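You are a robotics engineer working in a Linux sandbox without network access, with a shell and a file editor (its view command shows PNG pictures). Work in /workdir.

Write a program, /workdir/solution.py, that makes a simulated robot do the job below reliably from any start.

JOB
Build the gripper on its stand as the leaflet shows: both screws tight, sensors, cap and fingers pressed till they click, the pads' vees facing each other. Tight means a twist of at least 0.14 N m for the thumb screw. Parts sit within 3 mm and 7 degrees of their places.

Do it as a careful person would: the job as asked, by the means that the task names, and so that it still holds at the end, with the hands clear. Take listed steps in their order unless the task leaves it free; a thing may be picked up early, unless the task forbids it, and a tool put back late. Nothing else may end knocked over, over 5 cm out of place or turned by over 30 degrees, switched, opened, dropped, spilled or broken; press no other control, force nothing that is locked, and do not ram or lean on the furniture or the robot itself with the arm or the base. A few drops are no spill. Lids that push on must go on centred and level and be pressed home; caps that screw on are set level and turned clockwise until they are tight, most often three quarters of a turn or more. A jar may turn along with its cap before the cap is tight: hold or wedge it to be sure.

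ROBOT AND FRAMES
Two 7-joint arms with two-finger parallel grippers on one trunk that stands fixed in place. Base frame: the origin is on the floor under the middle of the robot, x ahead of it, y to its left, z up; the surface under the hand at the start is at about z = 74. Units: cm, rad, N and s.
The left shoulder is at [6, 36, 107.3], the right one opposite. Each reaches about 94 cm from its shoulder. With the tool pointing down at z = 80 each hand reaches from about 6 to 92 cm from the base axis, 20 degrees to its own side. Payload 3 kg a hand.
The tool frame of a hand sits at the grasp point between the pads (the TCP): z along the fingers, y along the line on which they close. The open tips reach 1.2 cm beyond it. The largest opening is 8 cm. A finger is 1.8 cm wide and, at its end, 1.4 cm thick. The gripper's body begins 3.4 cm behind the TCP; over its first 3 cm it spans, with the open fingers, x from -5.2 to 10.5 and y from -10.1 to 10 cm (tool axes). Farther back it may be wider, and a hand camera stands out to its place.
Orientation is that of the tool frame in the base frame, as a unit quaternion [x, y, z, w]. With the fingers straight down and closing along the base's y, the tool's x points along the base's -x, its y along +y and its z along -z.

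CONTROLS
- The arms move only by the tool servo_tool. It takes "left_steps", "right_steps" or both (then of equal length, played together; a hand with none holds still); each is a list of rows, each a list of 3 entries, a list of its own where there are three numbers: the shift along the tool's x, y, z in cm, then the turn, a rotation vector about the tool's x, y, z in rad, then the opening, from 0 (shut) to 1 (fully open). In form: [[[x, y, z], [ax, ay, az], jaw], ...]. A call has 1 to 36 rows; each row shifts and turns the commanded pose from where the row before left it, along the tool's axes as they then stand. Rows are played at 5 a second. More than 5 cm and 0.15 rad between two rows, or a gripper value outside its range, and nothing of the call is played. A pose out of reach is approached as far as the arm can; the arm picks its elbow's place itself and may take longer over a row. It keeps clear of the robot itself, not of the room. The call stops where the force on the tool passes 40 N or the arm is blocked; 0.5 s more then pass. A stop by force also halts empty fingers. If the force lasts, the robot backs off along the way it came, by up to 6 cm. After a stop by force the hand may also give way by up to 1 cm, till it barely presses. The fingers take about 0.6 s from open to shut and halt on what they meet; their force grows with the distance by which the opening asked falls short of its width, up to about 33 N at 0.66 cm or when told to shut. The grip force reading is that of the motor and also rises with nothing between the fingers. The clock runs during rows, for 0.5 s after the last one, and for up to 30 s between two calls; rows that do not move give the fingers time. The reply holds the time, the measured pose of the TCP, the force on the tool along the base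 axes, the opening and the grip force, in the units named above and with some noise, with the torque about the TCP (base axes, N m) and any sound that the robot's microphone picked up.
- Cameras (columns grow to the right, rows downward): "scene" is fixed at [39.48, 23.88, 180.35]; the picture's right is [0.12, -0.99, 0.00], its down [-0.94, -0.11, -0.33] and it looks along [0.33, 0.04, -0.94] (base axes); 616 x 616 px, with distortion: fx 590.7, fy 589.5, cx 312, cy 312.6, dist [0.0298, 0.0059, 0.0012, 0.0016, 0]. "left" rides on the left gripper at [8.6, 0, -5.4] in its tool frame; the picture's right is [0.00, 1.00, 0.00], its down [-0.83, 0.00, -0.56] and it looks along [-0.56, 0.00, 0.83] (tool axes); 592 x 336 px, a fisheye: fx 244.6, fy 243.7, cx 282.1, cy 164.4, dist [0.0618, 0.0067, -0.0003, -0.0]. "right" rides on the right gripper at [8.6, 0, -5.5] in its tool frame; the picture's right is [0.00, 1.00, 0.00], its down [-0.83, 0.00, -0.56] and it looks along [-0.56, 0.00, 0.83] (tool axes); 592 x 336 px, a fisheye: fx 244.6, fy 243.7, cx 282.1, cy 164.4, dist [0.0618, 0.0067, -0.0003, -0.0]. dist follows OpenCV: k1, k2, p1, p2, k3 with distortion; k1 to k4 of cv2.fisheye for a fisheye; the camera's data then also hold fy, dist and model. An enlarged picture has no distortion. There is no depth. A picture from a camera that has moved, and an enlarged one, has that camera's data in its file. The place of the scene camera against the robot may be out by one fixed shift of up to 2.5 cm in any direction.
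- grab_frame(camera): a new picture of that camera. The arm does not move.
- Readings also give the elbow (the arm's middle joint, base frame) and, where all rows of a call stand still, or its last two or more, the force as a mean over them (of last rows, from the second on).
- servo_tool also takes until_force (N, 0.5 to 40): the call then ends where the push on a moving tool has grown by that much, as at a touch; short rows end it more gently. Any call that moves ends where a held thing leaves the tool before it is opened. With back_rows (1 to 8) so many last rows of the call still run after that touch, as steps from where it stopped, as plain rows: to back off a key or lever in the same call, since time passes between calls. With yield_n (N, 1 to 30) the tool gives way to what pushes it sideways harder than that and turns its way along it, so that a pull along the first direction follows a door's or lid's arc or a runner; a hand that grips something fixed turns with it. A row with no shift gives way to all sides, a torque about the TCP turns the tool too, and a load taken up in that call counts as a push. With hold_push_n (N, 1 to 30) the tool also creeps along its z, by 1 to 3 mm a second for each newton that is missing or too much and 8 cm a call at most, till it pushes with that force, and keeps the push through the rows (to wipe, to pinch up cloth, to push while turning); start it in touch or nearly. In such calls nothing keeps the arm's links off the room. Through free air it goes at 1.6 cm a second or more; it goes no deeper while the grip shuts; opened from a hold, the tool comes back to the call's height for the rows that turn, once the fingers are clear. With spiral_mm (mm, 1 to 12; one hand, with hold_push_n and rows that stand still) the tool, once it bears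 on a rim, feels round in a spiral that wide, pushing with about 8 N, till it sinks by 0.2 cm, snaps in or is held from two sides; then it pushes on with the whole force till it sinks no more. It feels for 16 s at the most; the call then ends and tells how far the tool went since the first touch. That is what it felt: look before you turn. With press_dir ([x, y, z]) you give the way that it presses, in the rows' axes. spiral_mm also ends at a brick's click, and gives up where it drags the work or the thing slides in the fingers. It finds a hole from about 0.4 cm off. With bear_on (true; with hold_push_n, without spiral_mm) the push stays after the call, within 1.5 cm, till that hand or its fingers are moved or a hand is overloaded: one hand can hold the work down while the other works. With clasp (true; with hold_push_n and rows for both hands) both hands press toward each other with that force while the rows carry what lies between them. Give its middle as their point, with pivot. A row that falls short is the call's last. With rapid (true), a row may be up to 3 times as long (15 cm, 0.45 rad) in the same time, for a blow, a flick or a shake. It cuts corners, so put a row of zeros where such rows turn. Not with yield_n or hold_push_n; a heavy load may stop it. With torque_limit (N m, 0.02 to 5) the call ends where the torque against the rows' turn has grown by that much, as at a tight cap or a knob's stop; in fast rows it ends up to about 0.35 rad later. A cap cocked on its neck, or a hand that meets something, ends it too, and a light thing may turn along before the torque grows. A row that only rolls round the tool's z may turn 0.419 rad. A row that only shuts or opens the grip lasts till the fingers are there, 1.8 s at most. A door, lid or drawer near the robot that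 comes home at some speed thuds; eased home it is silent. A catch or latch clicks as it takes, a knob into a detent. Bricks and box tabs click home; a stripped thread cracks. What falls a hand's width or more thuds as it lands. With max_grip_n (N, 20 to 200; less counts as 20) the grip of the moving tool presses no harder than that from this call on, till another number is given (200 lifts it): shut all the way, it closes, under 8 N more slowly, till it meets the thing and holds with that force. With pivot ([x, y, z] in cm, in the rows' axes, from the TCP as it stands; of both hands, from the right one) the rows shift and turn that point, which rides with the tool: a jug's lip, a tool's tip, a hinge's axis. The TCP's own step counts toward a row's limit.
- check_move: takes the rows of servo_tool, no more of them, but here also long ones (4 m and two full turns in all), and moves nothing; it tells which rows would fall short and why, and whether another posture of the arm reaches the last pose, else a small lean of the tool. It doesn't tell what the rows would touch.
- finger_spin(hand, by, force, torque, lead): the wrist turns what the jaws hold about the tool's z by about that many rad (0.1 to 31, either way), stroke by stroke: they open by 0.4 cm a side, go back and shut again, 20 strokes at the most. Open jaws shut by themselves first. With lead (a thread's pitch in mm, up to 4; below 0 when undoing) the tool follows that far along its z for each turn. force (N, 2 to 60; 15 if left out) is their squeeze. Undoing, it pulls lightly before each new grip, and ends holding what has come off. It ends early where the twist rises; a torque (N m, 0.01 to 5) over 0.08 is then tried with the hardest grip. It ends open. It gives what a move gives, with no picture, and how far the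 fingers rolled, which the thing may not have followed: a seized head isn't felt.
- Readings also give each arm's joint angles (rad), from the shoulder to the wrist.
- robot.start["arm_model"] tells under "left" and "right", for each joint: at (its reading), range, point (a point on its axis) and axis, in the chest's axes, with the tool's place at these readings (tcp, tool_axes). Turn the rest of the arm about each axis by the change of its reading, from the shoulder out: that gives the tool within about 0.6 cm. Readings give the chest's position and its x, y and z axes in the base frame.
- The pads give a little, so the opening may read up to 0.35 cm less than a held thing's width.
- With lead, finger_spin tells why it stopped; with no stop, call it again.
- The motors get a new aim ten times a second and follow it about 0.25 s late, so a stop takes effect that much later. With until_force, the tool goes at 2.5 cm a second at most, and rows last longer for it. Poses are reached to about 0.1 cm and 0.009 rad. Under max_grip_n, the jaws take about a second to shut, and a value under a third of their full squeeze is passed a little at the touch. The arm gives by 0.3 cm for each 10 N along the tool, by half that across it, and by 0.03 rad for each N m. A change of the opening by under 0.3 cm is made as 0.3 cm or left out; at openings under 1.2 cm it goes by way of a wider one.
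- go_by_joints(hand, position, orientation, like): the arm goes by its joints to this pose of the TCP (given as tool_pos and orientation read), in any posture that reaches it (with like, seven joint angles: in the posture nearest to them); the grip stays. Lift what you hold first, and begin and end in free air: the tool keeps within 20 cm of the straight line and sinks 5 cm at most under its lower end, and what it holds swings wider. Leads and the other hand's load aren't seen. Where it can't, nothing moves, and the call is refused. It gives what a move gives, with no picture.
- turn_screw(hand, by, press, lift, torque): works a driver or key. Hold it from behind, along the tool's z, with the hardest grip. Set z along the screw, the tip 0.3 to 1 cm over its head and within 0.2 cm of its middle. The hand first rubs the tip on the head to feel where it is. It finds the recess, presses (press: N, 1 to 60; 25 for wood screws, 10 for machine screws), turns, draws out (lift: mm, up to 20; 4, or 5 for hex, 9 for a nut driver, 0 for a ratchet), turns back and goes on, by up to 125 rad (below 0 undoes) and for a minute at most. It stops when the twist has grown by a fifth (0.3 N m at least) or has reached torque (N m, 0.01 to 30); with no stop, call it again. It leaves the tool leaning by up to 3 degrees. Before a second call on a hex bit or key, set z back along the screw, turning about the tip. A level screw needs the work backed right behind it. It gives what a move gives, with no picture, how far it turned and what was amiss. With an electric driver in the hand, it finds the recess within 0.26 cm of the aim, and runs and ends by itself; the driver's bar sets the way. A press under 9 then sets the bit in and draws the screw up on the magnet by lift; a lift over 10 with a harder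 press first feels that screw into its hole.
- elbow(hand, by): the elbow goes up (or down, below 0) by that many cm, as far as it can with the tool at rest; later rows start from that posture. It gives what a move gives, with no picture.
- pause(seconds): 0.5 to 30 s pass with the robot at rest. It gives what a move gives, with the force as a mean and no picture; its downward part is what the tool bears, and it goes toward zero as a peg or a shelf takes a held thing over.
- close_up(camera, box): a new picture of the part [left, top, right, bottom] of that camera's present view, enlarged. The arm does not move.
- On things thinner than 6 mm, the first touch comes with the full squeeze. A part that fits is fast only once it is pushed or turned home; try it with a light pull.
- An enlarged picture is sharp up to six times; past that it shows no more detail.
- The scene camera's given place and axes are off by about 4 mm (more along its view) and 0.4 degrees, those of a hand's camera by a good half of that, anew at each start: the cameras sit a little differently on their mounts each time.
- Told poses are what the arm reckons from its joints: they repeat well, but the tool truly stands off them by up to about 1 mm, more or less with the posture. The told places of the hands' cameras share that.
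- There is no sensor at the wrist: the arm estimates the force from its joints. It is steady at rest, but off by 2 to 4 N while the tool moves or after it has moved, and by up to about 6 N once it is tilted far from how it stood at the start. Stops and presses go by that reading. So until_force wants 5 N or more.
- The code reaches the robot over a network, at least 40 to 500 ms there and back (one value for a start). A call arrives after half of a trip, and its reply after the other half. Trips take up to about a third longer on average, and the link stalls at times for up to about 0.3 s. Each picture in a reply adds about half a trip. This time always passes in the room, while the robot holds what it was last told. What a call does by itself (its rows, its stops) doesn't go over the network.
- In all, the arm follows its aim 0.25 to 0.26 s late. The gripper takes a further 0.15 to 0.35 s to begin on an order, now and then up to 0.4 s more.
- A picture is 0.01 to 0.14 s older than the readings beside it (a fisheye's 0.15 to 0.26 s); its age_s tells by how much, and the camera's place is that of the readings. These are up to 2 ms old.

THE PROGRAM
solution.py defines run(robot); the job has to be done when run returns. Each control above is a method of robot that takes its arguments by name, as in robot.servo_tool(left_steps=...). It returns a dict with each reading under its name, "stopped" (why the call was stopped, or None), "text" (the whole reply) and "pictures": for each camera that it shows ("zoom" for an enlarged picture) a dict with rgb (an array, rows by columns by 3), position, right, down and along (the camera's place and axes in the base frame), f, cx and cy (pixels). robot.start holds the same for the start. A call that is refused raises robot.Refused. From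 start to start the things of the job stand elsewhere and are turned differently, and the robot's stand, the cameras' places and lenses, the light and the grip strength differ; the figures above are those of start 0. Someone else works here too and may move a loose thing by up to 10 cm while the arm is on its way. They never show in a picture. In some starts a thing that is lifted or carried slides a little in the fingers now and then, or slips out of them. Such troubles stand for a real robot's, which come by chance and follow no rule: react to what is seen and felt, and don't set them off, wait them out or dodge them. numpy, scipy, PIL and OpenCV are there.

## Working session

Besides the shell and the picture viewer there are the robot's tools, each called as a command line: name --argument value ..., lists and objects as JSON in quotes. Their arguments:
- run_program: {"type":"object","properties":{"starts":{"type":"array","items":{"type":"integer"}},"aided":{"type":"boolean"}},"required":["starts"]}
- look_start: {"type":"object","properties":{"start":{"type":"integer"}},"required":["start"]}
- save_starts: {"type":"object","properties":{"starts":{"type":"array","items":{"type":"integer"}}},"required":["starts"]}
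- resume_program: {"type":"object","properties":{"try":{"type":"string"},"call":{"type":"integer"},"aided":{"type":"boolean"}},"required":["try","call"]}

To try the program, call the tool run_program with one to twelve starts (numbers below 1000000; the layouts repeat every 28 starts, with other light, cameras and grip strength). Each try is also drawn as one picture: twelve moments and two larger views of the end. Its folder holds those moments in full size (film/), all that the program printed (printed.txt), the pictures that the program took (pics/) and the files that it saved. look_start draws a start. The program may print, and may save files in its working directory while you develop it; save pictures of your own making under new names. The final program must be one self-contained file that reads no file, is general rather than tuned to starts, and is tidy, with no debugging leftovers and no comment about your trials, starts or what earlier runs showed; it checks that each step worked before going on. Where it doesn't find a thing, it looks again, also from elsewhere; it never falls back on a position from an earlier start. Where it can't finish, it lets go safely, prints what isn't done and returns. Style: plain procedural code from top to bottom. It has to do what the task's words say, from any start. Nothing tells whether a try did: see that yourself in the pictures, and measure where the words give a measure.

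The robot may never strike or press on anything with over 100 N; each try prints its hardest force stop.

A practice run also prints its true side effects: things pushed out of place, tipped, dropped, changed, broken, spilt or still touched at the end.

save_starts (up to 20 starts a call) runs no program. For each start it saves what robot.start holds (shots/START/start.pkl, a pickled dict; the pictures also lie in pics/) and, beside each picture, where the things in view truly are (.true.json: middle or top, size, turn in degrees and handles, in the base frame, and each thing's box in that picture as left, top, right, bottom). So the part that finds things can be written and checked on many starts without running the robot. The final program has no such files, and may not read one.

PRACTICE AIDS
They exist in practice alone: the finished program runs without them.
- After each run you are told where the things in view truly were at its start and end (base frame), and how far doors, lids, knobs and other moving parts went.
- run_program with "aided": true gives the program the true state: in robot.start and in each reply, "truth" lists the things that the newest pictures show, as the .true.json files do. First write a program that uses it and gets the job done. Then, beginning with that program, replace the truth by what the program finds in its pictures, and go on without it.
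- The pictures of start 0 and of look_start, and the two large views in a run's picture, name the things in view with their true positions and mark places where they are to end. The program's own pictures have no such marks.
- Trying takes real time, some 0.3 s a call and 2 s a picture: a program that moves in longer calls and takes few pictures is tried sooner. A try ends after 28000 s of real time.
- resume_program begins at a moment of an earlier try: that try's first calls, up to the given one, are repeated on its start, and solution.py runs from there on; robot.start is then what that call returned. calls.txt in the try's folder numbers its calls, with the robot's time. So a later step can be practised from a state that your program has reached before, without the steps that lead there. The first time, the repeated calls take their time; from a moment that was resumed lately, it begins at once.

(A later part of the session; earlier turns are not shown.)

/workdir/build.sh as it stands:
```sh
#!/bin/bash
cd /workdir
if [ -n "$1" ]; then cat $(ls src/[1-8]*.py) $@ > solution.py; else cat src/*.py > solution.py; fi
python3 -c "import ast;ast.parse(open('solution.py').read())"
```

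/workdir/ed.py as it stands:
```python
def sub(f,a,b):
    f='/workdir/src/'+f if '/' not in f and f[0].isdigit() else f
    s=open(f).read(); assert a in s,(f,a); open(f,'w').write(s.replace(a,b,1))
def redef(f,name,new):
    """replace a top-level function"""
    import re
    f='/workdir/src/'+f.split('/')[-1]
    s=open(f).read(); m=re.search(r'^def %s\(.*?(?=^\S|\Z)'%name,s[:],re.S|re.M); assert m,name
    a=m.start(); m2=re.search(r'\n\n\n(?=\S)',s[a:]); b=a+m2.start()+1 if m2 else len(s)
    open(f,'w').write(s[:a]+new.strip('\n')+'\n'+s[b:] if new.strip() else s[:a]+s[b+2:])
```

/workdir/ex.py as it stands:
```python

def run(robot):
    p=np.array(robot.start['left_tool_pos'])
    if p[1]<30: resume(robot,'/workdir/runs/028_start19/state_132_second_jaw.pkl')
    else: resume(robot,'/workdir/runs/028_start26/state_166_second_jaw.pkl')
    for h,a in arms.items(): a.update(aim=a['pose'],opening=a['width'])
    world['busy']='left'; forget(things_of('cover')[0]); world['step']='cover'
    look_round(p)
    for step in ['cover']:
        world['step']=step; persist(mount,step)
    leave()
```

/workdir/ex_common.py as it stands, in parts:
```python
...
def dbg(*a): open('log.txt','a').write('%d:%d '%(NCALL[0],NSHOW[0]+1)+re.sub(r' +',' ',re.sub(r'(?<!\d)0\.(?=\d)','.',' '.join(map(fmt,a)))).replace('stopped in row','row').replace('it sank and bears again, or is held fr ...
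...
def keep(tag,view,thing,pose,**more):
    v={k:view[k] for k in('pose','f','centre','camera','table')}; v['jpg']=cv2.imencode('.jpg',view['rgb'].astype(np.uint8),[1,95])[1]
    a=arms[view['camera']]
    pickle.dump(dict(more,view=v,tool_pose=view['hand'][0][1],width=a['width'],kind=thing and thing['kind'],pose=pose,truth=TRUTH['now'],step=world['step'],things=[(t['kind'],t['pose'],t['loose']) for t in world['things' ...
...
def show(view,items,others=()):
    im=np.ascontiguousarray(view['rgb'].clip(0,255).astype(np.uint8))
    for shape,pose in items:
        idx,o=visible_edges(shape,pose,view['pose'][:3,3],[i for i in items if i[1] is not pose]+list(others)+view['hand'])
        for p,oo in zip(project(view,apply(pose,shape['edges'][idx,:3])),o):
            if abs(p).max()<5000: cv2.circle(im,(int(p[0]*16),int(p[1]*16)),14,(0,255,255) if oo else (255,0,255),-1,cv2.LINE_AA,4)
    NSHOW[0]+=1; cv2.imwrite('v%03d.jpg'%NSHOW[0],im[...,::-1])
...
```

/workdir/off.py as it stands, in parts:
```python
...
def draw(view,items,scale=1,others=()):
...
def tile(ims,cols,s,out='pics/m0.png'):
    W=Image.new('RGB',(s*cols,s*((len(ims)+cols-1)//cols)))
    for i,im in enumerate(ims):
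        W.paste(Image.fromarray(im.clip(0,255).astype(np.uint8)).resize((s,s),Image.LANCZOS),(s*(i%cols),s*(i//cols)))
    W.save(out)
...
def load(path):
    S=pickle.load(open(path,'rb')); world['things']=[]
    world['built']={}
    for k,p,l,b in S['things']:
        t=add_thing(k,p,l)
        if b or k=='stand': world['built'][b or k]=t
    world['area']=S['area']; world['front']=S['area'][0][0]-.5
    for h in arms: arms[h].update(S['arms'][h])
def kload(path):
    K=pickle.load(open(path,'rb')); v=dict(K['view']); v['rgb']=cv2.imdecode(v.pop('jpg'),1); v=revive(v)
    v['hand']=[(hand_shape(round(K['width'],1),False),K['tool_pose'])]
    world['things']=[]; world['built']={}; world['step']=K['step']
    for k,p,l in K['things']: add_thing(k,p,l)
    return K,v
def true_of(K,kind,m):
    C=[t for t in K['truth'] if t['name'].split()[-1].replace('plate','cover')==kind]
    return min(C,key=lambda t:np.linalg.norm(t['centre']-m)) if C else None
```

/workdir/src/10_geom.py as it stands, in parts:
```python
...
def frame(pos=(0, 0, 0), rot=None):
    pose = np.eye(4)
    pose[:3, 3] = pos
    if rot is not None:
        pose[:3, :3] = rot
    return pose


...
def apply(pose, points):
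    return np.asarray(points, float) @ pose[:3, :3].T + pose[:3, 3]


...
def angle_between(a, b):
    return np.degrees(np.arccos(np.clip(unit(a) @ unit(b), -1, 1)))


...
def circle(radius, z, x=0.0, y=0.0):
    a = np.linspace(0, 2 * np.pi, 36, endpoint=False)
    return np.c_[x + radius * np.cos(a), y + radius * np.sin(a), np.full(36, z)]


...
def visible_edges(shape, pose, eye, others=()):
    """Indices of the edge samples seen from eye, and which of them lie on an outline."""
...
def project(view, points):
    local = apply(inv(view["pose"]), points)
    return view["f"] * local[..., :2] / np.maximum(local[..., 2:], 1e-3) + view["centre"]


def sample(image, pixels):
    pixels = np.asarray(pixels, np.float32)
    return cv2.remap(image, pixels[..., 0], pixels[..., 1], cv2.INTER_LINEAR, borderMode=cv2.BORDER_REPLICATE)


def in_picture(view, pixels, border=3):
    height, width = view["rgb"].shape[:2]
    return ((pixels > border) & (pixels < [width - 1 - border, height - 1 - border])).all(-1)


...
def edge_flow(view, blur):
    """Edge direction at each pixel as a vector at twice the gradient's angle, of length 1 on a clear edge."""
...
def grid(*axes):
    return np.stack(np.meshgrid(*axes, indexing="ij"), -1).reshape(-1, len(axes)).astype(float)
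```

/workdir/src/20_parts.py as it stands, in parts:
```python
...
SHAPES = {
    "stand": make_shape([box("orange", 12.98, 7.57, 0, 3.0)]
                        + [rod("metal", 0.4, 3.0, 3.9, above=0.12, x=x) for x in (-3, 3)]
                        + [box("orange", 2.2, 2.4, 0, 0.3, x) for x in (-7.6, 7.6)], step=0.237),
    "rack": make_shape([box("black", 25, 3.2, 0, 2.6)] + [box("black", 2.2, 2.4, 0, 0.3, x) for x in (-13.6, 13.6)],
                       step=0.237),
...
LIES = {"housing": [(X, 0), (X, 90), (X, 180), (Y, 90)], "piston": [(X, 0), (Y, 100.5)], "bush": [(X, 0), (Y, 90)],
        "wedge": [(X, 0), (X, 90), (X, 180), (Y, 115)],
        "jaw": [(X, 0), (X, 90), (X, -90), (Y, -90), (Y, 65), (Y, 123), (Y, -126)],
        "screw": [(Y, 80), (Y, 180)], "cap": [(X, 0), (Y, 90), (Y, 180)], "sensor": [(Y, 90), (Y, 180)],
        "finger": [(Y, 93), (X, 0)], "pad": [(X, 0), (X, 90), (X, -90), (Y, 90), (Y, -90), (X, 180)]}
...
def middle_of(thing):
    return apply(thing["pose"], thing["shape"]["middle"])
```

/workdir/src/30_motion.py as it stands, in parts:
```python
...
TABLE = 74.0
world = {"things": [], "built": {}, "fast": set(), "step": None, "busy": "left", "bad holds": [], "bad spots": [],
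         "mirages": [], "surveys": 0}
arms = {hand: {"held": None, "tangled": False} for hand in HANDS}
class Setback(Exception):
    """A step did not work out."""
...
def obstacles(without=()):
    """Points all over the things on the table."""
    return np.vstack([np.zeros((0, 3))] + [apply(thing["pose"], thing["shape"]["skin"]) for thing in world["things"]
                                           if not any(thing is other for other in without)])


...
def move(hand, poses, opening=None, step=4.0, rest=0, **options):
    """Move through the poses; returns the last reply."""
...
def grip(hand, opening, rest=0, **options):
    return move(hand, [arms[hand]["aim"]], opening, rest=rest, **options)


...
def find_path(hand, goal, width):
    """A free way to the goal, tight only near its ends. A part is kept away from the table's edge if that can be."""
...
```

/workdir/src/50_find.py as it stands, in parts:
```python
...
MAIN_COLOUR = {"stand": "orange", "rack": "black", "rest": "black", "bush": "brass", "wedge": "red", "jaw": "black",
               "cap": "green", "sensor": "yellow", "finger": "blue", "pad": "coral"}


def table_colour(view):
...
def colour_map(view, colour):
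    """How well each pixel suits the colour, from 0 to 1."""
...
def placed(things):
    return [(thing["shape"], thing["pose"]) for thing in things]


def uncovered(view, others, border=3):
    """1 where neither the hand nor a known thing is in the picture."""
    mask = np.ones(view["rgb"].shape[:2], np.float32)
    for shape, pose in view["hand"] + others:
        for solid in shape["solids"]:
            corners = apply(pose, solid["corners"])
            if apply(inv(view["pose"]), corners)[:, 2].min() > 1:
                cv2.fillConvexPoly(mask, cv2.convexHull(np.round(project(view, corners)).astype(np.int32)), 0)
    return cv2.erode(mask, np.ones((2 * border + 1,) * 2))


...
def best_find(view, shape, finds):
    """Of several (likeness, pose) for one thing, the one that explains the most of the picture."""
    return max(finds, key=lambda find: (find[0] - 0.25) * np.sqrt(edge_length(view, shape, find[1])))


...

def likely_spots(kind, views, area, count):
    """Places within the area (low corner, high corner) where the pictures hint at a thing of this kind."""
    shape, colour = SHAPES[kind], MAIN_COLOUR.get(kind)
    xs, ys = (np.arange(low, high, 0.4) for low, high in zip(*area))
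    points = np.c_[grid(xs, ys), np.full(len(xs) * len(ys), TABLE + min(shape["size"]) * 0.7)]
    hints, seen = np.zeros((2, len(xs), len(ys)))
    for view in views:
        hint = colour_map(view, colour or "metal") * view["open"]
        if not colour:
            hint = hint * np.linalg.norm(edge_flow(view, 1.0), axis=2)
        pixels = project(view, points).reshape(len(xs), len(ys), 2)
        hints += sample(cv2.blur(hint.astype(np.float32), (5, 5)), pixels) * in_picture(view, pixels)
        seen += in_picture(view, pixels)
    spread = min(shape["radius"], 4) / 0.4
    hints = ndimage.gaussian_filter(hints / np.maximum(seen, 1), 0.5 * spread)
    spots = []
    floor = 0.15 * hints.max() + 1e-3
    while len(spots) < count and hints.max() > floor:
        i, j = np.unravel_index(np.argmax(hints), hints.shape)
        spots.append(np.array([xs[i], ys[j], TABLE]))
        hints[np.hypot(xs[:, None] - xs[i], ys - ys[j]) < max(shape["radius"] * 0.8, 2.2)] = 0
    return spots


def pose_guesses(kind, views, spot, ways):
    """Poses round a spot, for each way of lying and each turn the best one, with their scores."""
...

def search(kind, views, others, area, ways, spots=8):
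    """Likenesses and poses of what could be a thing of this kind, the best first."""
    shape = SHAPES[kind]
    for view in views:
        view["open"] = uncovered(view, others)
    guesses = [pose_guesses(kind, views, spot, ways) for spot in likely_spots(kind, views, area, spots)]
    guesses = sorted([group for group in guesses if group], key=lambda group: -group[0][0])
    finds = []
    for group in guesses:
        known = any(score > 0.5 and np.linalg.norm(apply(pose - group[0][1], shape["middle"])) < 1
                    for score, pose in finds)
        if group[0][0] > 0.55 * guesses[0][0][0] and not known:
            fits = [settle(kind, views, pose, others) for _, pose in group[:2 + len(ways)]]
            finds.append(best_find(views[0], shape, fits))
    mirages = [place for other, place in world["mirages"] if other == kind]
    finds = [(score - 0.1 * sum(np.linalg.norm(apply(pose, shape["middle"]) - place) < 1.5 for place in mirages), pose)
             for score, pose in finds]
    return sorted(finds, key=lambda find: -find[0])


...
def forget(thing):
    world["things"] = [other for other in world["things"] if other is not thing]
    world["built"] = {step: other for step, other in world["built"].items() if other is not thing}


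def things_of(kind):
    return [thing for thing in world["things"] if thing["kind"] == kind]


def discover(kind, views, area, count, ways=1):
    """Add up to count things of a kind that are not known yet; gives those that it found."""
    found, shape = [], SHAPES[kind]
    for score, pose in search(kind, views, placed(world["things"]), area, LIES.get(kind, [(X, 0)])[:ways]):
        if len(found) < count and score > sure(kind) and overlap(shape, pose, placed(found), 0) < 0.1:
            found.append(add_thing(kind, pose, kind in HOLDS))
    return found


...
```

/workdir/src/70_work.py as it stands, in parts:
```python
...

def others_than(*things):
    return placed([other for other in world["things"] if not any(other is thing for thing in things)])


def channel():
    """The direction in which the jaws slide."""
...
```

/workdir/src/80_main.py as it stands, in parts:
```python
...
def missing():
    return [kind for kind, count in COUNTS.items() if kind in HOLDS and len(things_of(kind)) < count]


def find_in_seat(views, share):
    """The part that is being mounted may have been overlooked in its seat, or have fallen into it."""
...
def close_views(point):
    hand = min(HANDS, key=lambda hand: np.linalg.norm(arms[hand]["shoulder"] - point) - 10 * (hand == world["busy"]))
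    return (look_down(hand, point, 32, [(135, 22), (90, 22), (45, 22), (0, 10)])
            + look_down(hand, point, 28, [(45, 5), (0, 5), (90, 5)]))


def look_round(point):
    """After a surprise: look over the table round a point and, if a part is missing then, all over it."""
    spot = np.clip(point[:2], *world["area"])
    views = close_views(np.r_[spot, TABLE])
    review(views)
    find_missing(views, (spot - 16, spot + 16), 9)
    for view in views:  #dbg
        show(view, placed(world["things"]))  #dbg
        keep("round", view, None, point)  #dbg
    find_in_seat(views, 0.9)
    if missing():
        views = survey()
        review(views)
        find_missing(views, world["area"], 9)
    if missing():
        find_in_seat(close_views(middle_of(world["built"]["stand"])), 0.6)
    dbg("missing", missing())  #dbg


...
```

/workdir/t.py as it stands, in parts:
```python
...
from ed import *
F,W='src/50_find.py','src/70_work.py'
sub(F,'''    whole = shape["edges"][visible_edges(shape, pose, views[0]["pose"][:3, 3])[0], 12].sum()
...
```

```bash
cd /workdir; cat > /tmp/e.py <<'EOF'
import sys; sys.path.insert(0,'/workdir')
from ed import *
redef('50_find.py','likely_spots','''
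def open_ground(view, perched):
    """Where in a picture a thing is to be sought: not on what is known, unless it may lie on top of that."""
    ledges = [thing for thing in world["things"] if perched and thing["kind"] in LEDGES]
    mask = uncovered(view, others_than(*ledges))
    for thing in ledges:
        index = visible_edges(thing["shape"], thing["pose"], view["pose"][:3, 3], others_than(thing))[0]
        for pixel in project(view, apply(thing["pose"], thing["shape"]["edges"][index, :3])):
            cv2.circle(mask, np.clip(pixel, -99, 9999).astype(int).tolist(), 4, 0, -1)
    return mask


def ledge_heights(shape, spots):
    """The z of what a thing would come to lie on at each of the spots (x, y)."""
    tops = obstacles([thing for thing in world["things"] if thing["loose"] or thing["kind"] == "leaflet"])
    under = cKDTree(tops[:, :2]).query_ball_point(spots, 0.45 * np.median(shape["size"]))
    return np.array([tops[index, 2].max(initial=TABLE) for index in under])


def likely_spots(kind, views, area, perched):
    """Places within the area (low corner, high corner) where the pictures hint at a thing of this kind."""
    shape, colour = SHAPES[kind], MAIN_COLOUR.get(kind)
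    xs, ys = (np.arange(low, high, 0.4) for low, high in zip(*area))
    points = grid(xs, ys, [TABLE])
    if perched:
        points[:, 2] = ledge_heights(shape, points[:, :2])
    points = points.reshape(len(xs), len(ys), 3)
    hints, seen = np.zeros((2, len(xs), len(ys)))
    for view in views:
        hint = colour_map(view, colour or "metal") * view["open"]
        if not colour:
            hint = hint * np.linalg.norm(edge_flow(view, 1.0), axis=2)
        pixels = project(view, points + 0.7 * min(shape["size"]) * Z)
        hints += sample(cv2.blur(hint.astype(np.float32), (5, 5)), pixels) * in_picture(view, pixels)
        seen += in_picture(view, pixels)
    hints *= (points[..., 2] > TABLE + 0.5) == perched
    spread = min(shape["radius"], 4) / 0.4
    hints = ndimage.gaussian_filter(hints / np.maximum(seen, 1), 0.5 * spread)
    spots = []
    floor = 0.15 * hints.max() + 1e-3
    while len(spots) < 8 and hints.max() > floor:
        i, j = np.unravel_index(np.argmax(hints), hints.shape)
        spots.append(points[i, j])
        hints[np.hypot(xs[:, None] - xs[i], ys - ys[j]) < max(shape["radius"] * 0.8, 2.2)] = 0
    return spots
''')
sub('50_find.py','''def search(kind, views, others, area, ways, spots=8):
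    """Likenesses and poses of what could be a thing of this kind, the best first."""
    shape = SHAPES[kind]
    for view in views:
        view["open"] = uncovered(view, others)
    guesses = [pose_guesses(kind, views, spot, ways) for spot in likely_spots(kind, views, area, spots)]
''','''def search(kind, views, area, ways, perched):
    """Likenesses and poses of what could be a thing of this kind, on the table or perched on others; the best first."""
    shape, others = SHAPES[kind], others_than()
    for view in views:
        view["open"] = open_ground(view, perched)
    guesses = [pose_guesses(kind, views, spot, ways) for spot in likely_spots(kind, views, area, perched)]
''')
sub('50_find.py','def discover(kind, views, area, count, ways=1):','def discover(kind, views, area, count, ways=1, perched=False):')
sub('50_find.py','search(kind, views, placed(world["things"]), area, LIES.get(kind, [(X, 0)])[:ways]):','search(kind, views, area, LIES.get(kind, [(X, 0)])[:ways], perched):')
s='''def others_than(*things):
    return placed([other for other in world["things"] if not any(other is thing for thing in things)])


'''
sub('70_work.py',s,'')
sub('50_find.py','def uncovered(',s+'def uncovered(')
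sub('50_find.py','''"cap": "green", "sensor": "yellow", "finger": "blue", "pad": "coral"}
''','''"cap": "green", "sensor": "yellow", "finger": "blue", "pad": "coral"}
LEDGES = ("stand", "rack", "rest", "housing", "cover")  # things on which a part that falls can stay
''')
sub('80_main.py','''    if missing():
        find_in_seat(close_views(middle_of(world["built"]["stand"])), 0.6)
''','''    for ledge in things_of("stand") + things_of("rack") + things_of("rest"):
        middle = middle_of(ledge)
        views = close_views(middle) if missing() else []
        for view in views:  #dbg
            keep("perch", view, None, middle)  #dbg
        for kind in missing():
            discover(kind, views, (middle[:2] - 16, middle[:2] + 16), 1, 9, True)
        for view in views:  #dbg
            show(view, placed(world["things"]))  #dbg
        find_in_seat(views, 0.6)
''')
EOF
python3 /tmp/e.py
cat > perch.py <<'EOF'
exec(open('off.py').read())
import os,re
# perch.py run_dir:call ...
ims=[]
for a in sys.argv[1:]:
    d,c=a.split(':'); F=sorted(glob.glob('runs/%s/k_*_%03d_*.pkl'%(d,int(c)))); F=[f for f in F if 'perch' in f] or [f for f in F if 'round' in f]
    V=[]
    for f in F:
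        K,v=kload(f); V.append(v)
    for f in sorted(glob.glob('runs/%s/state_*'%d))[:1]: S=pickle.load(open(f,'rb')); world['area']=S['area']
    m=np.array(K['pose'][:2]); t=time.time()
    for kind in missing():
        R=search(kind,V,(m-16,m+16),LIES[kind],True); T=true_of(K,kind,np.r_[m,80])
        print(a,kind,'%.0fs'%(time.time()-t),'true',T and (T['centre'],T['tilt']),[(round(float(s),2),apply(p,SHAPES[kind]['middle']).round(1),round(angle_between(p[:3,2],Z))) for s,p in R[:3]],flush=True)
        ims+=[draw(v,[(SHAPES[kind],p) for s,p in R[:1]],1,others_than()) for v in V]
tile(ims,4,400)
EOF
python3 perch.py 032_start114:63; cat /tmp/allways1.txt | cut -c1-220
```

```text
032_start114:63 housing 13s true None [(0.79, array([75.4, 13.6, 79.8]), 167), (0.77, array([75.4, 13.6, 79.9]), 13), (0.48, array([75.3, 14.1, 79.8]), 167)]
housing X 0 121 [-3. 24.] 0s MOUNT
housing X 0 123 [ 0. 15.] 0s MOUNT
housing X 0 126 [-9. 17.] 0s MOUNT
housing X 90 119 [  7. -15.] 3s r (0, 2.4, 'z', 0, -135) l45 t0 z0.0 | MOUNT
housing X 90 124 [-1. 15.] 3s l (0, 2.4, 'z', 180, -135) l44 t180 z0.0 | MOUNT
housing X 90 125 [-12.  23.] 3s l (0, 2.4, 'z', 0, -135) l45 t0 z0.0 | MOUNT
housing X 180 123 [ 2. 17.] 3s l (0, 3.9, 'y', 0, 166) l66 t170 z0.0 | MOUNT
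housing X 180 125 [-8. 24.] 3s l (0, 3.9, 'y', 0, 160) l65 t175 z0.0 | MOUNT
housing X 180 125 [-8. 20.] 3s l (0, 3.9, 'y', 0, 160) l65 t175 z0.0 | MOUNT
housing Y 90 121 [ 6. 15.] 0s MOUNT
housing Y 90 126 [ 7. 15.] 0s l (0, 3.9, 'y', 0, 76) l66 t9 z1.0 | MOUNT
housing Y 90 125 [-8. 23.] 0s MOUNT
piston X 0 121 [-5. 11.] 0s MOUNT
piston X 0 119 [-13.  17.] 0s MOUNT
piston X 0 125 [ 7. 23.] 0s MOUNT
piston Y 100.5 125 [-13.  17.] 2s r (0, 3.1, 'y', 0, 86) l65 t19 z1.0 | MOUNT
piston Y 100.5 123 [ 3. 10.] 10s l ('rough', (0.0), np.int64(2)) l2 t14 z-0.2 | l (0, 3.1, 'y', 0, 80) l64 t14 z1.0 | MOUNT
piston Y 100.5 126 [ 3. 21.] 1s l (0, 3.1, 'y', 0, 80) l64 t14 z1.0 | MOUNT
bush X 0 123 [-8. 12.] 0s MOUNT
bush X 0 118 [  0. -12.] 1s MOUNT
bush X 0 126 [-14.  -3.] 0s MOUNT
bush Y 90 120 [  8. -10.] 11s r (0, 0.7, 'y', 0, -76) l13 t0 z0.0 | r (0, 0.7, 'y', 0, -45) l25 t19 z1.0 | MOUNT
bush Y 90 124 [  1. -14.] 1s r (0, 0.7, 'y', 0, 76) l51 t25 z1.0 | MOUNT
bush Y 90 124 [ 4. 22.] 1s l (0, 0.7, 'y', 0, 76) l51 t25 z1.0 | MOUNT
wedge X 0 125 [  0. -13.] 13s r ('rough', (0.0), np.int64(1)) l13 t0 z1.0 | MOUNT
wedge X 0 121 [-10.  -9.] 0s MOUNT
wedge X 0 125 [ 6. 14.] 0s MOUNT
```

```bash
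cd /workdir; cat > /tmp/e.py <<'EOF'
import sys; sys.path.insert(0,'/workdir')
from ed import *
sub('50_find.py','''            finds.append(best_find(views[0], shape, fits))
''','''            finds.append(best_find(views[0], shape, fits))
    middles = np.array([apply(pose, shape["middle"]) for _, pose in finds])
    finds = [best_find(views[0], shape, [finds[k] for k in np.nonzero(np.linalg.norm(middles - middle, axis=1) < 1)[0]])
             for middle in middles]
''')
EOF
python3 /tmp/e.py; python3 perch.py 032_start114:63
cat > chaos.py <<'EOF'


_travel=travel; DROPPED=set(); RNG=[None]
def travel(hand,goal,opening=None):
    import inspect
    arm=arms[hand]
    if RNG[0] is None: RNG[0]=np.random.default_rng(int(abs(world['robot'].start['left_tool_pos'][0]*1000+world['robot'].start['pictures']['scene']['position'][0]*100))+SEED)
    r=RNG[0]
    if arm['held'] and inspect.stack()[1].function=='sight' and world['step'] not in DROPPED:
        DROPPED.add(world['step'])
        if r.random()<CHANCE:
            P=find_path(hand,goal,arm['width']); d=np.array([np.linalg.norm((p-goal)[:2,3]) for p in P])
            want=r.uniform(*NEAR); k=int(np.argmax(d<want)); a=P[max(k-1,0)]; b=P[k]
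            f=np.clip((d[max(k-1,0)]-want)/max(d[max(k-1,0)]-d[k],1e-3),0,1)
            stop=frame(a[:3,3]+f*(b-a)[:3,3],(b if f>.5 else a)[:3,:3])
            move(hand,P[:max(k-1,0)]+[stop],None,2.0,rest=1)
            thing,arm['held']=arm['held'],None; forget(thing)
            grip(hand,arm['width']+1.5,rest=3)
            dbg('!! DROP',thing['kind'],want)
            raise Setback('dropped '+world['step'])
    return _travel(hand,goal,opening)
EOF
(cat chaos.py; echo "SEED,CHANCE,NEAR=0,0.7,(1,11)") > ex.py; ./build.sh ex_common.py ex.py; cat /tmp/allways1.txt | tail -n +28 | cut -c1-220
```

```text
032_start114:63 housing 14s true None [(0.77, array([75.4, 13.6, 79.9]), 13), (0.77, array([75.4, 13.6, 79.9]), 13), (0.77, array([75.4, 13.6, 79.9]), 13)]
wedge X 90 123 [-7. 14.] 4s l ('rough', (0.5), np.int64(0)) l25 t39 z1.0 | MOUNT
wedge X 90 121 [ 8. 19.] 3s l ('rough', (0.0), np.int64(0)) l20 t24 z1.0 | MOUNT
wedge X 90 119 [-11.  -2.] 4s l ('rough', (0.0), np.int64(0)) l50 t19 z1.0 | MOUNT
wedge X 180 126 [7. 8.] 5s l ('rough', (0.0), np.int64(0)) l0 t0 z-1.0 | l (0, 1.0, 'y', 0, 160) l44 t130 z-0.4 | r (0, 1.0, 'y', 0, 95) l55 t40 z1.0 | MOUNT
wedge X 180 121 [-3. 14.] 1s l (0, 1.0, 'y', 0, 166) l51 t130 z-0.4 | l (0, 1.0, 'y', 0, 95) l55 t40 z1.0 | MOUNT
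wedge X 180 118 [-9. -1.] 3s l (0, 1.0, 'y', 0, 173) l53 t125 z-0.4 | l (0, 1.0, 'y', 0, -115) l0 t0 z-0.4 | l (0, 1.0, 'y', 0, 95) l55 t40 z1.0 | MOUNT
wedge Y 115 125 [ -1. -12.] 2s r (0, 1.0, 'y', 0, -115) l0 t0 z-0.4 | r (0, 1.0, 'y', 0, 95) l55 t40 z1.0 | MOUNT
wedge Y 115 124 [-7.  5.] 6s l (0, 1.0, 'y', 0, -70) l32 t39 z1.0 | MOUNT
wedge Y 115 126 [-2. 13.] 0s l (0, 1.0, 'y', 0, 95) l55 t40 z1.0 | MOUNT
jaw X 0 119 [-11.   3.] 0s MOUNT
jaw X 0 121 [-14.  18.] 0s MOUNT
jaw X 0 124 [ 7. 10.] 0s MOUNT
jaw X 90 123 [ 1. 22.] 0s l (0, 2.8, 'x', 180, -69) l28 t40 z1.0 | MOUNT
jaw X 90 124 [-0. 25.] 0s l (0, 2.8, 'x', 0, 70) l65 t4 z1.0 | MOUNT
jaw X 90 121 [-5. 20.] 0s l (0, 2.8, 'x', 180, -51) l31 t19 z1.0 | MOUNT
jaw X -90 119 [  3. -17.] 1s r (0, 2.8, 'x', 180, 83) l63 t19 z1.0 | MOUNT
jaw X -90 120 [ 0. 21.] 0s l (0, 2.8, 'x', 180, 70) l65 t4 z1.0 | MOUNT
jaw X -90 124 [-9. 10.] 0s l (0, 2.8, 'x', 180, 83) l63 t19 z1.0 | MOUNT
jaw Y -90 121 [-2. 15.] 1s l (0, 2.8, 'y', 0, 70) l65 t4 z1.0 | MOUNT
jaw Y -90 125 [-4. 15.] 1s l (0, 2.8, 'y', 180, -45) l30 t14 z1.0 | MOUNT
jaw Y -90 123 [ 5. 19.] 0s l (0, 2.8, 'y', 0, 76) l66 t9 z1.0 | MOUNT
jaw Y 65 126 [ 1. 16.] 0s MOUNT
jaw Y 65 124 [-9.  3.] 0s MOUNT
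jaw Y 65 124 [-5. 23.] 0s l (0, 2.8, 'y', 180, 51) l50 t0 z1.0 | MOUNT
jaw Y 123 120 [ 2. 25.] 0s l (0, 2.8, 'y', 180, 103) l63 t39 z1.0 | MOUNT
jaw Y 123 121 [-12. -17.] 3s r (0, 2.8, 'y', 180, 116) l50 t0 z0.4 | MOUNT
jaw Y 123 123 [ 3. 23.] 5s l (0, 0.8, 'y', 0, -102) l26 t9 z0.4 | l (0, 2.8, 'y', 0, -32) l32 t0 z1.0 | MOUNT
```

```bash
cd /workdir; sed -i 's/overlap(shape, pose, placed(found), 0) < 0.1/overlap(shape, pose, placed(found), 0.02) < 0.1/' src/50_find.py; ./build.sh ex_common.py ex.py; sleep 120; cat /tmp/allways1.txt | tail -n +55 | cut -c1-220; pgrep -f allways
```

```text
jaw Y -126 118 [  6. -11.] 2s r (0, 0.8, 'y', 0, 126) l36 t0 z0.0 | l (0, 2.8, 'y', 0, 83) l63 t19 z1.0 | MOUNT
jaw Y -126 125 [ 5. 22.] 0s l (0, 2.8, 'y', 0, 106) l65 t39 z1.0 | MOUNT
jaw Y -126 123 [-5. 16.] 0s l (0, 2.8, 'y', 0, 106) l65 t39 z1.0 | MOUNT
screw Y 80 121 [-5. 14.] 1s l (0, 1.95, 'z', 180, 90) l10 t0 z0.2 | MOUNT
screw Y 80 121 [  7. -15.] 1s r (0, 3.35, 'y', 0, -94) l14 t0 z0.2 | MOUNT
screw Y 80 119 [-13.  -6.] 0s MOUNT
screw Y 180 124 [7. 7.] 2s l (0, 2.0, 'y', 0, 160) l49 t170 z0.2 | MOUNT
screw Y 180 118 [ 1. 21.] 2s l (0, 2.0, 'y', 0, 160) l50 t170 z0.2 | MOUNT
screw Y 180 125 [-13.   1.] 4s r (0, 2.0, 'y', 0, -135) l25 t29 z0.2 | MOUNT
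cap X 0 118 [-1. 19.] 0s MOUNT
cap X 0 125 [  1. -22.] 0s MOUNT
cap X 0 126 [ -0. -15.] 1s MOUNT
cap Y 90 125 [-2. 24.] 13s l (0, 1.1, 'y', 0, -90) l0 t0 z0.0 | r (0, 1.1, 'y', 0, 70) l65 t4 z1.0 | MOUNT
cap Y 90 123 [-1. 24.] 9s l (0, 1.1, 'y', 0, 90) l0 t180 z0.0 | l (0, 1.1, 'y', 0, 70) l65 t4 z1.0 | MOUNT
cap Y 90 124 [-13.  13.] 2s l (0, 1.1, 'y', 0, 70) l65 t4 z1.0 | MOUNT
cap Y 180 119 [  7. -13.] 5s r (0, 1.1, 'y', 0, 160) l50 t160 z0.0 | l (0, 1.1, 'y', 0, 70) l65 t4 z1.0 | MOUNT
cap Y 180 118 [-10. -20.] 6s l (0, 1.1, 'y', 0, 160) l50 t160 z0.0 | l (0, 1.1, 'y', 0, 70) l65 t4 z1.0 | MOUNT
cap Y 180 125 [ 6. 14.] 7s l (0, 1.1, 'y', 0, 160) l50 t160 z0.0 | r (0, 1.1, 'y', 0, 70) l65 t4 z1.0 | MOUNT
sensor Y 90 126 [ 6. 20.] 0s MOUNT
sensor Y 90 118 [ 1. 14.] 1s l (0, 1.9, 'z', 180, 90) l0 t0 z0.0 | MOUNT
sensor Y 90 126 [  5. -21.] 0s MOUNT
sensor Y 180 124 [-13. -17.] 4s r (0, 1.0, 'y', 0, -135) l25 t19 z0.0 | MOUNT
sensor Y 180 126 [ 1. 21.] 2s l (0, 3.1, 'y', 0, 160) l50 t160 z0.0 | MOUNT
sensor Y 180 125 [ 1. 18.] 3s l (0, 3.1, 'y', 0, 160) l50 t160 z0.0 | MOUNT
finger Y 93 119 [-12.   3.] 0s MOUNT
finger Y 93 121 [  3. -24.] 1s r (0, 3.8, 'y', 0, -93) l0 t0 z-0.1 | MOUNT
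finger Y 93 119 [ 2. 19.] 1s l (0, 3.8, 'y', 0, -93) l0 t0 z-0.1 | MOUNT
finger X 0 118 [-1. 25.] 0s MOUNT
finger X 0 119 [-11. -20.] 0s MOUNT
finger X 0 121 [-10.  -0.] 0s MOUNT
pad X 0 121 [ 5. 18.] 0s MOUNT
pad X 0 123 [-10.  24.] 0s MOUNT
pad X 0 126 [-12. -21.] 0s MOUNT
pad X 90 119 [-0. 14.] 1s l (0.22, 1.0, 'x', 0, 76) l51 t25 z1.0 | MOUNT
pad X 90 126 [-10.  12.] 6s l (0.22, 1.0, 'x', 180, -90) l0 t0 z0.0 | MOUNT
pad X 90 123 [  1. -17.] 0s MOUNT
pad X -90 119 [ 6. 11.] 3s l (0.22, 1.0, 'x', 180, 104) l14 t0 z0.0 | r (0.22, 1.0, 'x', 180, 70) l50 t19 z1.0 | MOUNT
pad X -90 126 [-9. -6.] 1s r (0.22, 1.0, 'x', 0, -45) l25 t19 z1.0 | MOUNT
pad X -90 119 [-2. 13.] 0s l (0.22, 1.0, 'x', 180, 70) l50 t19 z1.0 | MOUNT
pad Y 90 124 [-9.  5.] 0s MOUNT
pad Y 90 121 [-12.  -6.] 0s MOUNT
pad Y 90 125 [-12. -22.] 0s MOUNT
pad Y -90 121 [-13.  14.] 0s l (0.2, 1.0, 'y', 0, 70) l50 t19 z1.0 | MOUNT
pad Y -90 118 [-7. -1.] 3s r (0.1, 0.89, 'z', 180, -45) l25 t19 z0.0 | r (0.22, 1.0, 'x', 180, 70) l50 t19 z1.0 | MOUNT
pad Y -90 119 [-9. 14.] 2s l (0.1, 0.89, 'z', 180, -45) l25 t19 z0.0 | r (0.22, 1.0, 'x', 180, 76) l51 t25 z1.0 | MOUNT
pad X 180 125 [ 7. 19.] 1s l (0.22, 1.0, 'x', 0, 166) l51 t24 z0.0 | MOUNT
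pad X 180 123 [-3. 23.] 0s l (0.22, 1.0, 'x', 180, -141) l26 t25 z0.0 | MOUNT
pad X 180 120 [-13.   5.] 2s r (0.2, 1.0, 'y', 180, -135) l25 t19 z0.0 | l (0.2, 1.0, 'y', 0, 70) l50 t19 z1.0 | MOUNT
```

run_program --starts '[0,3,6,10,13,17]' --aided true

```text
start 0: the program ran to its end; ended at 288 s after 92 calls; force stops 0; side effects: none; picture: runs/033_start0/film.png
truly, at the start (base frame, cm): gripper housing middle [81.6, 56.0, 76.4], turned -125.0 degrees; steel piston middle [78.2, 12.5, 75.8], turned 32.0 degrees; brass bush middle [71.6, 36.9, 74.5], turned -73.0 degrees; red wedge middle [81.0, 19.4, 74.6], turned 98.0 degrees; base jaw middle [74.3, 6.9, 75.6], turned -61.0 degrees; orange vee pad middle [59.2, -7.1, 74.9], turned 48.0 degrees; base jaw middle [81.9, -2.9, 75.6], turned 73.0 degrees; orange vee pad middle [55.9, -13.7, 74.9], turned -59.0 degrees; cover plate middle [65.5, 51.6, 74.2], turned -71.0 degrees; blue finger middle [60.1, 13.1, 74.9], turned -140.0 degrees; blue finger middle [73.3, -14.1, 74.9], turned -70.0 degrees; thumb screw middle [80.4, 38.2, 74.7], turned 122.0 degrees; yellow sensor middle [57.5, 27.2, 74.6], turned 30.0 degrees; thumb screw middle [64.5, 18.2, 74.8], turned -64.0 degrees; yellow sensor middle [80.4, 6.8, 74.6], turned 68.0 degrees; grease cap middle [66.7, -11.0, 77.0], turned -90.0 degrees
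truly, at the end (base frame, cm): gripper housing middle [83.2, 34.8, 76.8], turned 139.0 degrees; steel piston middle [78.2, 12.5, 75.8], turned 32.0 degrees; brass bush middle [71.6, 36.9, 74.5], turned -73.0 degrees; red wedge middle [81.0, 19.4, 74.6], turned 98.0 degrees; base jaw middle [74.3, 6.9, 75.6], turned -61.0 degrees; orange vee pad middle [59.2, -7.1, 74.9], turned 48.0 degrees; base jaw middle [81.9, -2.9, 75.6], turned 73.0 degrees; orange vee pad middle [55.9, -13.7, 74.9], turned -59.0 degrees; cover plate middle [65.5, 51.6, 74.2], turned -71.0 degrees; blue finger middle [60.1, 13.1, 74.9], turned -140.0 degrees; blue finger middle [73.3, -14.1, 74.9], turned -70.0 degrees; thumb screw middle [84.4, 41.7, 74.8], turned -22.0 degrees; yellow sensor middle [57.5, 27.2, 74.6], turned 30.0 degrees; thumb screw middle [64.5, 18.2, 74.8], turned -64.0 degrees; yellow sensor middle [80.4, 6.8, 74.6], turned 68.0 degrees; grease cap middle [66.7, -11.0, 77.0], turned -90.0 degrees
Setback: dropped housing
Setback: the fingers did not get hold of the housing
Setback: the fingers did not get hold of the housing
Setback: the fingers did not get hold of the housing
Setback: the fingers did not get hold of the housing
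Setback: the fingers did not get hold of the housing
Not finished (the fingers did not get hold of the housing). Still to be mounted: housing, piston, bush, wedge, first jaw, second jaw, cover, first screw, second screw, cap, first sensor, second sensor, first finger, second finger, first pad, second pad.

start 3: the program ran to its end; ended at 270 s after 92 calls; force stops 0; side effects: none; picture: runs/033_start3/film.png
truly, at the start (base frame, cm): gripper housing middle [58.5, 19.0, 76.4], turned 82.0 degrees; steel piston middle [67.7, 23.9, 75.8], turned -62.0 degrees; brass bush middle [74.2, 24.9, 74.5], turned -154.0 degrees; red wedge middle [67.1, 28.4, 74.6], turned 5.0 degrees; base jaw middle [74.1, -26.9, 75.6], turned 104.0 degrees; orange vee pad middle [63.5, 1.5, 74.9], turned -154.0 degrees; base jaw middle [74.1, -5.2, 75.6], turned 58.0 degrees; orange vee pad middle [57.1, -29.1, 74.9], turned -22.0 degrees; cover plate middle [71.4, 45.5, 75.4], turned -72.0 degrees; blue finger middle [81.1, 18.0, 74.9], turned 99.0 degrees; blue finger middle [86.7, -22.7, 74.9], turned -54.0 degrees; thumb screw middle [81.0, -7.4, 74.8], turned -150.0 degrees; yellow sensor middle [68.2, -34.4, 74.6], turned 5.0 degrees; thumb screw middle [61.8, -24.0, 74.8], turned -57.0 degrees; yellow sensor middle [60.2, 8.4, 74.6], turned 124.0 degrees; grease cap middle [66.7, -26.0, 77.0], turned -90.0 degrees
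truly, at the end (base frame, cm): gripper housing middle [63.1, 20.0, 76.8], turned 71.0 degrees; steel piston middle [72.1, 25.8, 74.8], turned 147.0 degrees; brass bush middle [74.2, 24.9, 74.5], turned -154.0 degrees; red wedge middle [67.1, 28.4, 74.6], turned 5.0 degrees; base jaw middle [74.1, -26.9, 75.6], turned 104.0 degrees; orange vee pad middle [63.5, 1.5, 74.9], turned -154.0 degrees; base jaw middle [74.1, -5.2, 75.6], turned 58.0 degrees; orange vee pad middle [57.1, -29.1, 74.9], turned -22.0 degrees; cover plate middle [71.4, 45.5, 75.4], turned -72.0 degrees; blue finger middle [81.1, 18.0, 74.9], turned 99.0 degrees; blue finger middle [86.7, -22.7, 74.9], turned -54.0 degrees; thumb screw middle [81.0, -7.4, 74.8], turned -150.0 degrees; yellow sensor middle [68.2, -34.4, 74.6], turned 5.0 degrees; thumb screw middle [61.8, -24.0, 74.8], turned -57.0 degrees; yellow sensor middle [60.2, 8.4, 74.6], turned 124.0 degrees; grease cap middle [66.7, -26.0, 77.0], turned -90.0 degrees
Setback: dropped housing
Setback: the fingers did not get hold of the housing
Setback: the fingers did not get hold of the housing
Setback: the fingers did not get hold of the housing
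Setback: the fingers did not get hold of the housing
Setback: the fingers did not get hold of the housing
Not finished (the fingers did not get hold of the housing). Still to be mounted: housing, piston, bush, wedge, first jaw, second jaw, cover, first screw, second screw, cap, first sensor, second sensor, first finger, second finger, first pad, second pad.

start 6: the program ran to its end; ended at 669 s after 267 calls; force stops 3, the hardest at 46 N; side effects: gripper jaw is still touched; picture: runs/033_start6/film.png
truly, at the start (base frame, cm): gripper housing middle [84.7, 36.8, 76.4], turned 94.0 degrees; steel piston middle [65.2, -1.9, 75.8], turned 74.0 degrees; brass bush middle [60.2, 1.6, 74.5], turned 59.0 degrees; red wedge middle [55.8, 5.6, 74.6], turned 87.0 degrees; base jaw middle [67.7, 21.3, 75.6], turned -32.0 degrees; orange vee pad middle [80.9, 7.5, 74.9], turned -87.0 degrees; base jaw middle [77.5, -5.2, 75.6], turned -167.0 degrees; orange vee pad middle [81.3, -10.4, 74.9], turned -112.0 degrees; cover plate middle [60.8, 41.6, 74.2], turned -118.0 degrees; blue finger middle [67.1, 13.8, 74.9], turned -121.0 degrees; blue finger middle [60.9, -23.7, 74.9], turned 77.0 degrees; thumb screw middle [69.7, -13.0, 74.8], turned -109.0 degrees; yellow sensor middle [78.4, -16.0, 74.6], turned 154.0 degrees; thumb screw middle [80.3, -27.0, 74.8], turned -101.0 degrees; yellow sensor middle [72.2, -21.8, 74.6], turned -129.0 degrees; grease cap middle [66.7, -31.0, 77.0], turned -90.0 degrees
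truly, at the end (base frame, cm): gripper housing middle [72.0, 5.0, 79.4], turned -90.0 degrees; steel piston middle [72.0, 5.0, 79.8], turned 169.0 degrees; brass bush middle [72.0, 5.0, 79.9], turned 60.0 degrees; red wedge middle [72.0, 4.9, 81.0], turned 91.0 degrees; base jaw middle [72.0, 2.1, 82.0], turned -90.0 degrees; orange vee pad middle [79.7, 20.0, 74.9], turned -150.0 degrees; base jaw middle [79.2, -5.1, 80.6], turned 150.0 degrees; orange vee pad middle [81.3, -10.4, 74.9], turned -112.0 degrees; cover plate middle [60.8, 41.6, 74.2], turned -118.0 degrees; blue finger middle [66.0, 15.1, 74.9], turned -52.0 degrees; blue finger middle [60.9, -23.7, 74.9], turned 77.0 degrees; thumb screw middle [77.2, -34.9, 74.8], turned 128.0 degrees; yellow sensor middle [78.4, -16.0, 74.6], turned 154.0 degrees; thumb screw middle [80.3, -27.0, 74.8], turned -101.0 degrees; yellow sensor middle [72.2, -21.8, 74.6], turned -129.0 degrees; grease cap middle [66.7, -31.0, 77.0], turned -90.0 degrees
Setback: dropped piston
Setback: the bush slipped out of the fingers
Setback: dropped first jaw
Setback: dropped second jaw
Setback: the jaw slipped out of the fingers
Setback: the jaw does not go in
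Setback: the right hand met something
Setback: the right hand fell short
Setback: the right hand fell short
Setback: the right hand fell short
Setback: the right hand met something
Setback: the right hand fell short
Setback: the right hand met something
Setback: the right hand fell short
Not finished (the right hand fell short). Still to be mounted: second jaw, cover, first screw, second screw, cap, first sensor, second sensor, first finger, second finger, first pad, second pad.
Setback: the right hand met something

start 10: the program ran to its end; ended at 487 s after 183 calls; force stops 2, the hardest at 40 N; side effects: none; picture: runs/033_start10/film.png
truly, at the start (base frame, cm): gripper housing middle [72.0, 25.1, 76.4], turned -103.0 degrees; steel piston middle [73.2, 14.0, 75.8], turned 42.0 degrees; brass bush middle [84.7, 26.2, 74.5], turned 126.0 degrees; red wedge middle [68.0, 14.8, 74.6], turned 54.0 degrees; base jaw middle [66.7, 3.5, 75.6], turned -46.0 degrees; orange vee pad middle [65.8, -2.3, 74.9], turned -162.0 degrees; base jaw middle [78.8, -14.7, 75.6], turned 144.0 degrees; orange vee pad middle [64.6, -7.2, 74.9], turned -117.0 degrees; cover plate middle [87.0, 40.8, 74.2], turned -128.0 degrees; blue finger middle [63.1, -21.3, 74.9], turned -158.0 degrees; blue finger middle [63.9, -33.6, 74.9], turned 38.0 degrees; thumb screw middle [84.3, -31.8, 74.8], turned -68.0 degrees; yellow sensor middle [61.5, 9.2, 74.6], turned -137.0 degrees; thumb screw middle [60.7, -5.5, 74.7], turned 81.0 degrees; yellow sensor middle [80.7, -21.8, 74.6], turned -112.0 degrees; grease cap middle [71.7, -31.0, 77.0], turned -90.0 degrees
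truly, at the end (base frame, cm): gripper housing middle [66.2, 8.3, 76.8], turned 98.0 degrees; steel piston middle [71.5, 18.5, 74.8], turned 18.0 degrees; brass bush middle [84.7, 26.2, 74.5], turned 126.0 degrees; red wedge middle [79.7, 47.4, 74.6], turned 0.0 degrees; base jaw middle [62.6, 3.0, 75.6], turned -76.0 degrees; orange vee pad middle [65.8, -2.3, 74.9], turned -162.0 degrees; base jaw middle [78.8, -14.7, 75.6], turned 144.0 degrees; orange vee pad middle [64.6, -7.2, 74.9], turned -117.0 degrees; cover plate middle [87.0, 40.8, 74.2], turned -128.0 degrees; blue finger middle [63.1, -21.3, 74.9], turned -158.0 degrees; blue finger middle [63.9, -33.6, 74.9], turned 38.0 degrees; thumb screw middle [84.3, -31.8, 74.8], turned -68.0 degrees; yellow sensor middle [61.5, 9.2, 74.6], turned -137.0 degrees; thumb screw middle [60.7, -5.5, 74.7], turned 81.0 degrees; yellow sensor middle [80.7, -21.8, 74.6], turned -112.0 degrees; grease cap middle [71.7, -31.0, 77.0], turned -90.0 degrees
Setback: dropped housing
Setback: the fingers did not get hold of the housing
Setback: the fingers did not get hold of the housing
Setback: the fingers did not get hold of the housing
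Setback: the fingers did not get hold of the housing
Setback: the fingers did not get hold of the housing
Not finished (the fingers did not get hold of the housing). Still to be mounted: housing, piston, bush, wedge, first jaw, second jaw, cover, first screw, second screw, cap, first sensor, second sensor, first finger, second finger, first pad, second pad.

start 13: the program ran to its end; ended at 1744 s after 592 calls; force stops 1, the hardest at 40 N; side effects: none; picture: runs/033_start13/film.png
truly, at the start (base frame, cm): gripper housing middle [82.0, 29.4, 76.4], turned -83.0 degrees; steel piston middle [81.5, -9.0, 75.8], turned 151.0 degrees; brass bush middle [60.8, 5.1, 74.5], turned 59.0 degrees; red wedge middle [77.1, 13.4, 74.6], turned 129.0 degrees; base jaw middle [72.9, -25.7, 75.6], turned -18.0 degrees; orange vee pad middle [79.7, -33.3, 74.9], turned -92.0 degrees; base jaw middle [76.0, -39.4, 75.6], turned -62.0 degrees; orange vee pad middle [58.0, -22.8, 74.9], turned 66.0 degrees; cover plate middle [71.2, 27.3, 75.4], turned -87.0 degrees; blue finger middle [62.6, -8.1, 74.9], turned 16.0 degrees; blue finger middle [79.9, -17.1, 74.9], turned -103.0 degrees; thumb screw middle [56.1, -35.8, 74.8], turned -107.0 degrees; yellow sensor middle [57.6, -12.8, 74.6], turned 159.0 degrees; thumb screw middle [55.7, -1.4, 74.8], turned -108.0 degrees; yellow sensor middle [72.6, -46.9, 74.6], turned 175.0 degrees; grease cap middle [66.7, -41.0, 77.0], turned -90.0 degrees
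truly, at the end (base frame, cm): gripper housing middle [72.0, -5.0, 79.4], turned -90.0 degrees; steel piston middle [72.0, -5.0, 79.8], turned 135.0 degrees; brass bush middle [72.0, -5.0, 79.9], turned 70.0 degrees; red wedge middle [71.9, -5.0, 81.0], turned 90.0 degrees; base jaw middle [72.1, -7.8, 82.0], turned -90.0 degrees; orange vee pad middle [72.1, -7.5, 87.9], turned -91.0 degrees; base jaw middle [72.1, -2.1, 82.0], turned 90.0 degrees; orange vee pad middle [72.1, -2.4, 87.9], turned 89.0 degrees; cover plate middle [72.1, -5.0, 82.0], turned -90.0 degrees; blue finger middle [72.1, -2.2, 85.4], turned 89.0 degrees; blue finger middle [72.1, -7.8, 85.4], turned -90.0 degrees; thumb screw middle [70.0, -0.8, 83.0], turned 59.0 degrees; yellow sensor middle [69.9, -9.2, 82.2], turned -103.0 degrees; thumb screw middle [74.0, -9.2, 83.0], turned -161.0 degrees; yellow sensor middle [74.1, -0.8, 82.2], turned 140.0 degrees; grease cap middle [72.0, -5.0, 82.7], turned -72.0 degrees
Setback: dropped bush
Setback: the bush is not where it was
Setback: dropped wedge
Setback: dropped first jaw
Setback: the fingers did not get hold of the jaw
Setback: dropped second jaw
Setback: dropped cover
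Setback: dropped first screw
Setback: dropped second screw
Setback: dropped first sensor
Setback: dropped second sensor
The gripper is built.

start 17: the program ran to its end; ended at 551 s after 174 calls; force stops 0; side effects: none; picture: runs/033_start17/film.png
truly, at the start (base frame, cm): gripper housing middle [82.5, 31.1, 76.4], turned -80.0 degrees; steel piston middle [61.3, 18.3, 75.8], turned -2.0 degrees; brass bush middle [70.0, 21.8, 74.5], turned -31.0 degrees; red wedge middle [67.9, 28.1, 74.6], turned -38.0 degrees; base jaw middle [66.2, 6.3, 75.6], turned 136.0 degrees; orange vee pad middle [64.3, 13.7, 74.9], turned -68.0 degrees; base jaw middle [86.1, -22.9, 75.6], turned 11.0 degrees; orange vee pad middle [83.2, 0.9, 74.9], turned -139.0 degrees; cover plate middle [65.3, 44.5, 74.2], turned -78.0 degrees; blue finger middle [69.5, 15.0, 74.9], turned 96.0 degrees; blue finger middle [77.5, -14.0, 74.9], turned 81.0 degrees; thumb screw middle [81.6, -11.1, 74.7], turned 157.0 degrees; yellow sensor middle [61.7, -6.6, 74.6], turned -178.0 degrees; thumb screw middle [84.8, 8.2, 74.7], turned 117.0 degrees; yellow sensor middle [61.1, -21.1, 74.6], turned -4.0 degrees; grease cap middle [71.7, -21.0, 77.0], turned -90.0 degrees
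truly, at the end (base frame, cm): gripper housing middle [77.0, 15.0, 79.4], turned -90.0 degrees; steel piston middle [77.1, 15.0, 79.8], turned 174.0 degrees; brass bush middle [76.8, 18.6, 81.5], turned -71.0 degrees; red wedge middle [67.9, 28.1, 74.6], turned -38.0 degrees; base jaw middle [66.2, 6.3, 75.6], turned 136.0 degrees; orange vee pad middle [64.3, 13.7, 74.9], turned -68.0 degrees; base jaw middle [86.1, -22.9, 75.6], turned 11.0 degrees; orange vee pad middle [79.7, -2.5, 74.9], turned -179.0 degrees; cover plate middle [65.3, 44.5, 74.2], turned -78.0 degrees; blue finger middle [69.5, 15.0, 74.9], turned 96.0 degrees; blue finger middle [77.5, -14.0, 74.9], turned 81.0 degrees; thumb screw middle [81.6, -11.1, 74.7], turned 157.0 degrees; yellow sensor middle [61.7, -6.6, 74.6], turned -178.0 degrees; thumb screw middle [71.3, 34.9, 74.8], turned -166.0 degrees; yellow sensor middle [61.1, -21.1, 74.6], turned -4.0 degrees; grease cap middle [71.7, -21.0, 77.0], turned -90.0 degrees
Setback: dropped housing
Setback: dropped piston
Setback: dropped bush
Setback: the bush cannot be taken
Setback: the bush cannot be taken
Setback: the bush cannot be taken
Setback: the bush cannot be taken
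Setback: the bush cannot be taken
Not finished (the bush cannot be taken). Still to be mounted: bush, wedge, first jaw, second jaw, cover, first screw, second screw, cap, first sensor, second sensor, first finger, second finger, first pad, second pad.
```

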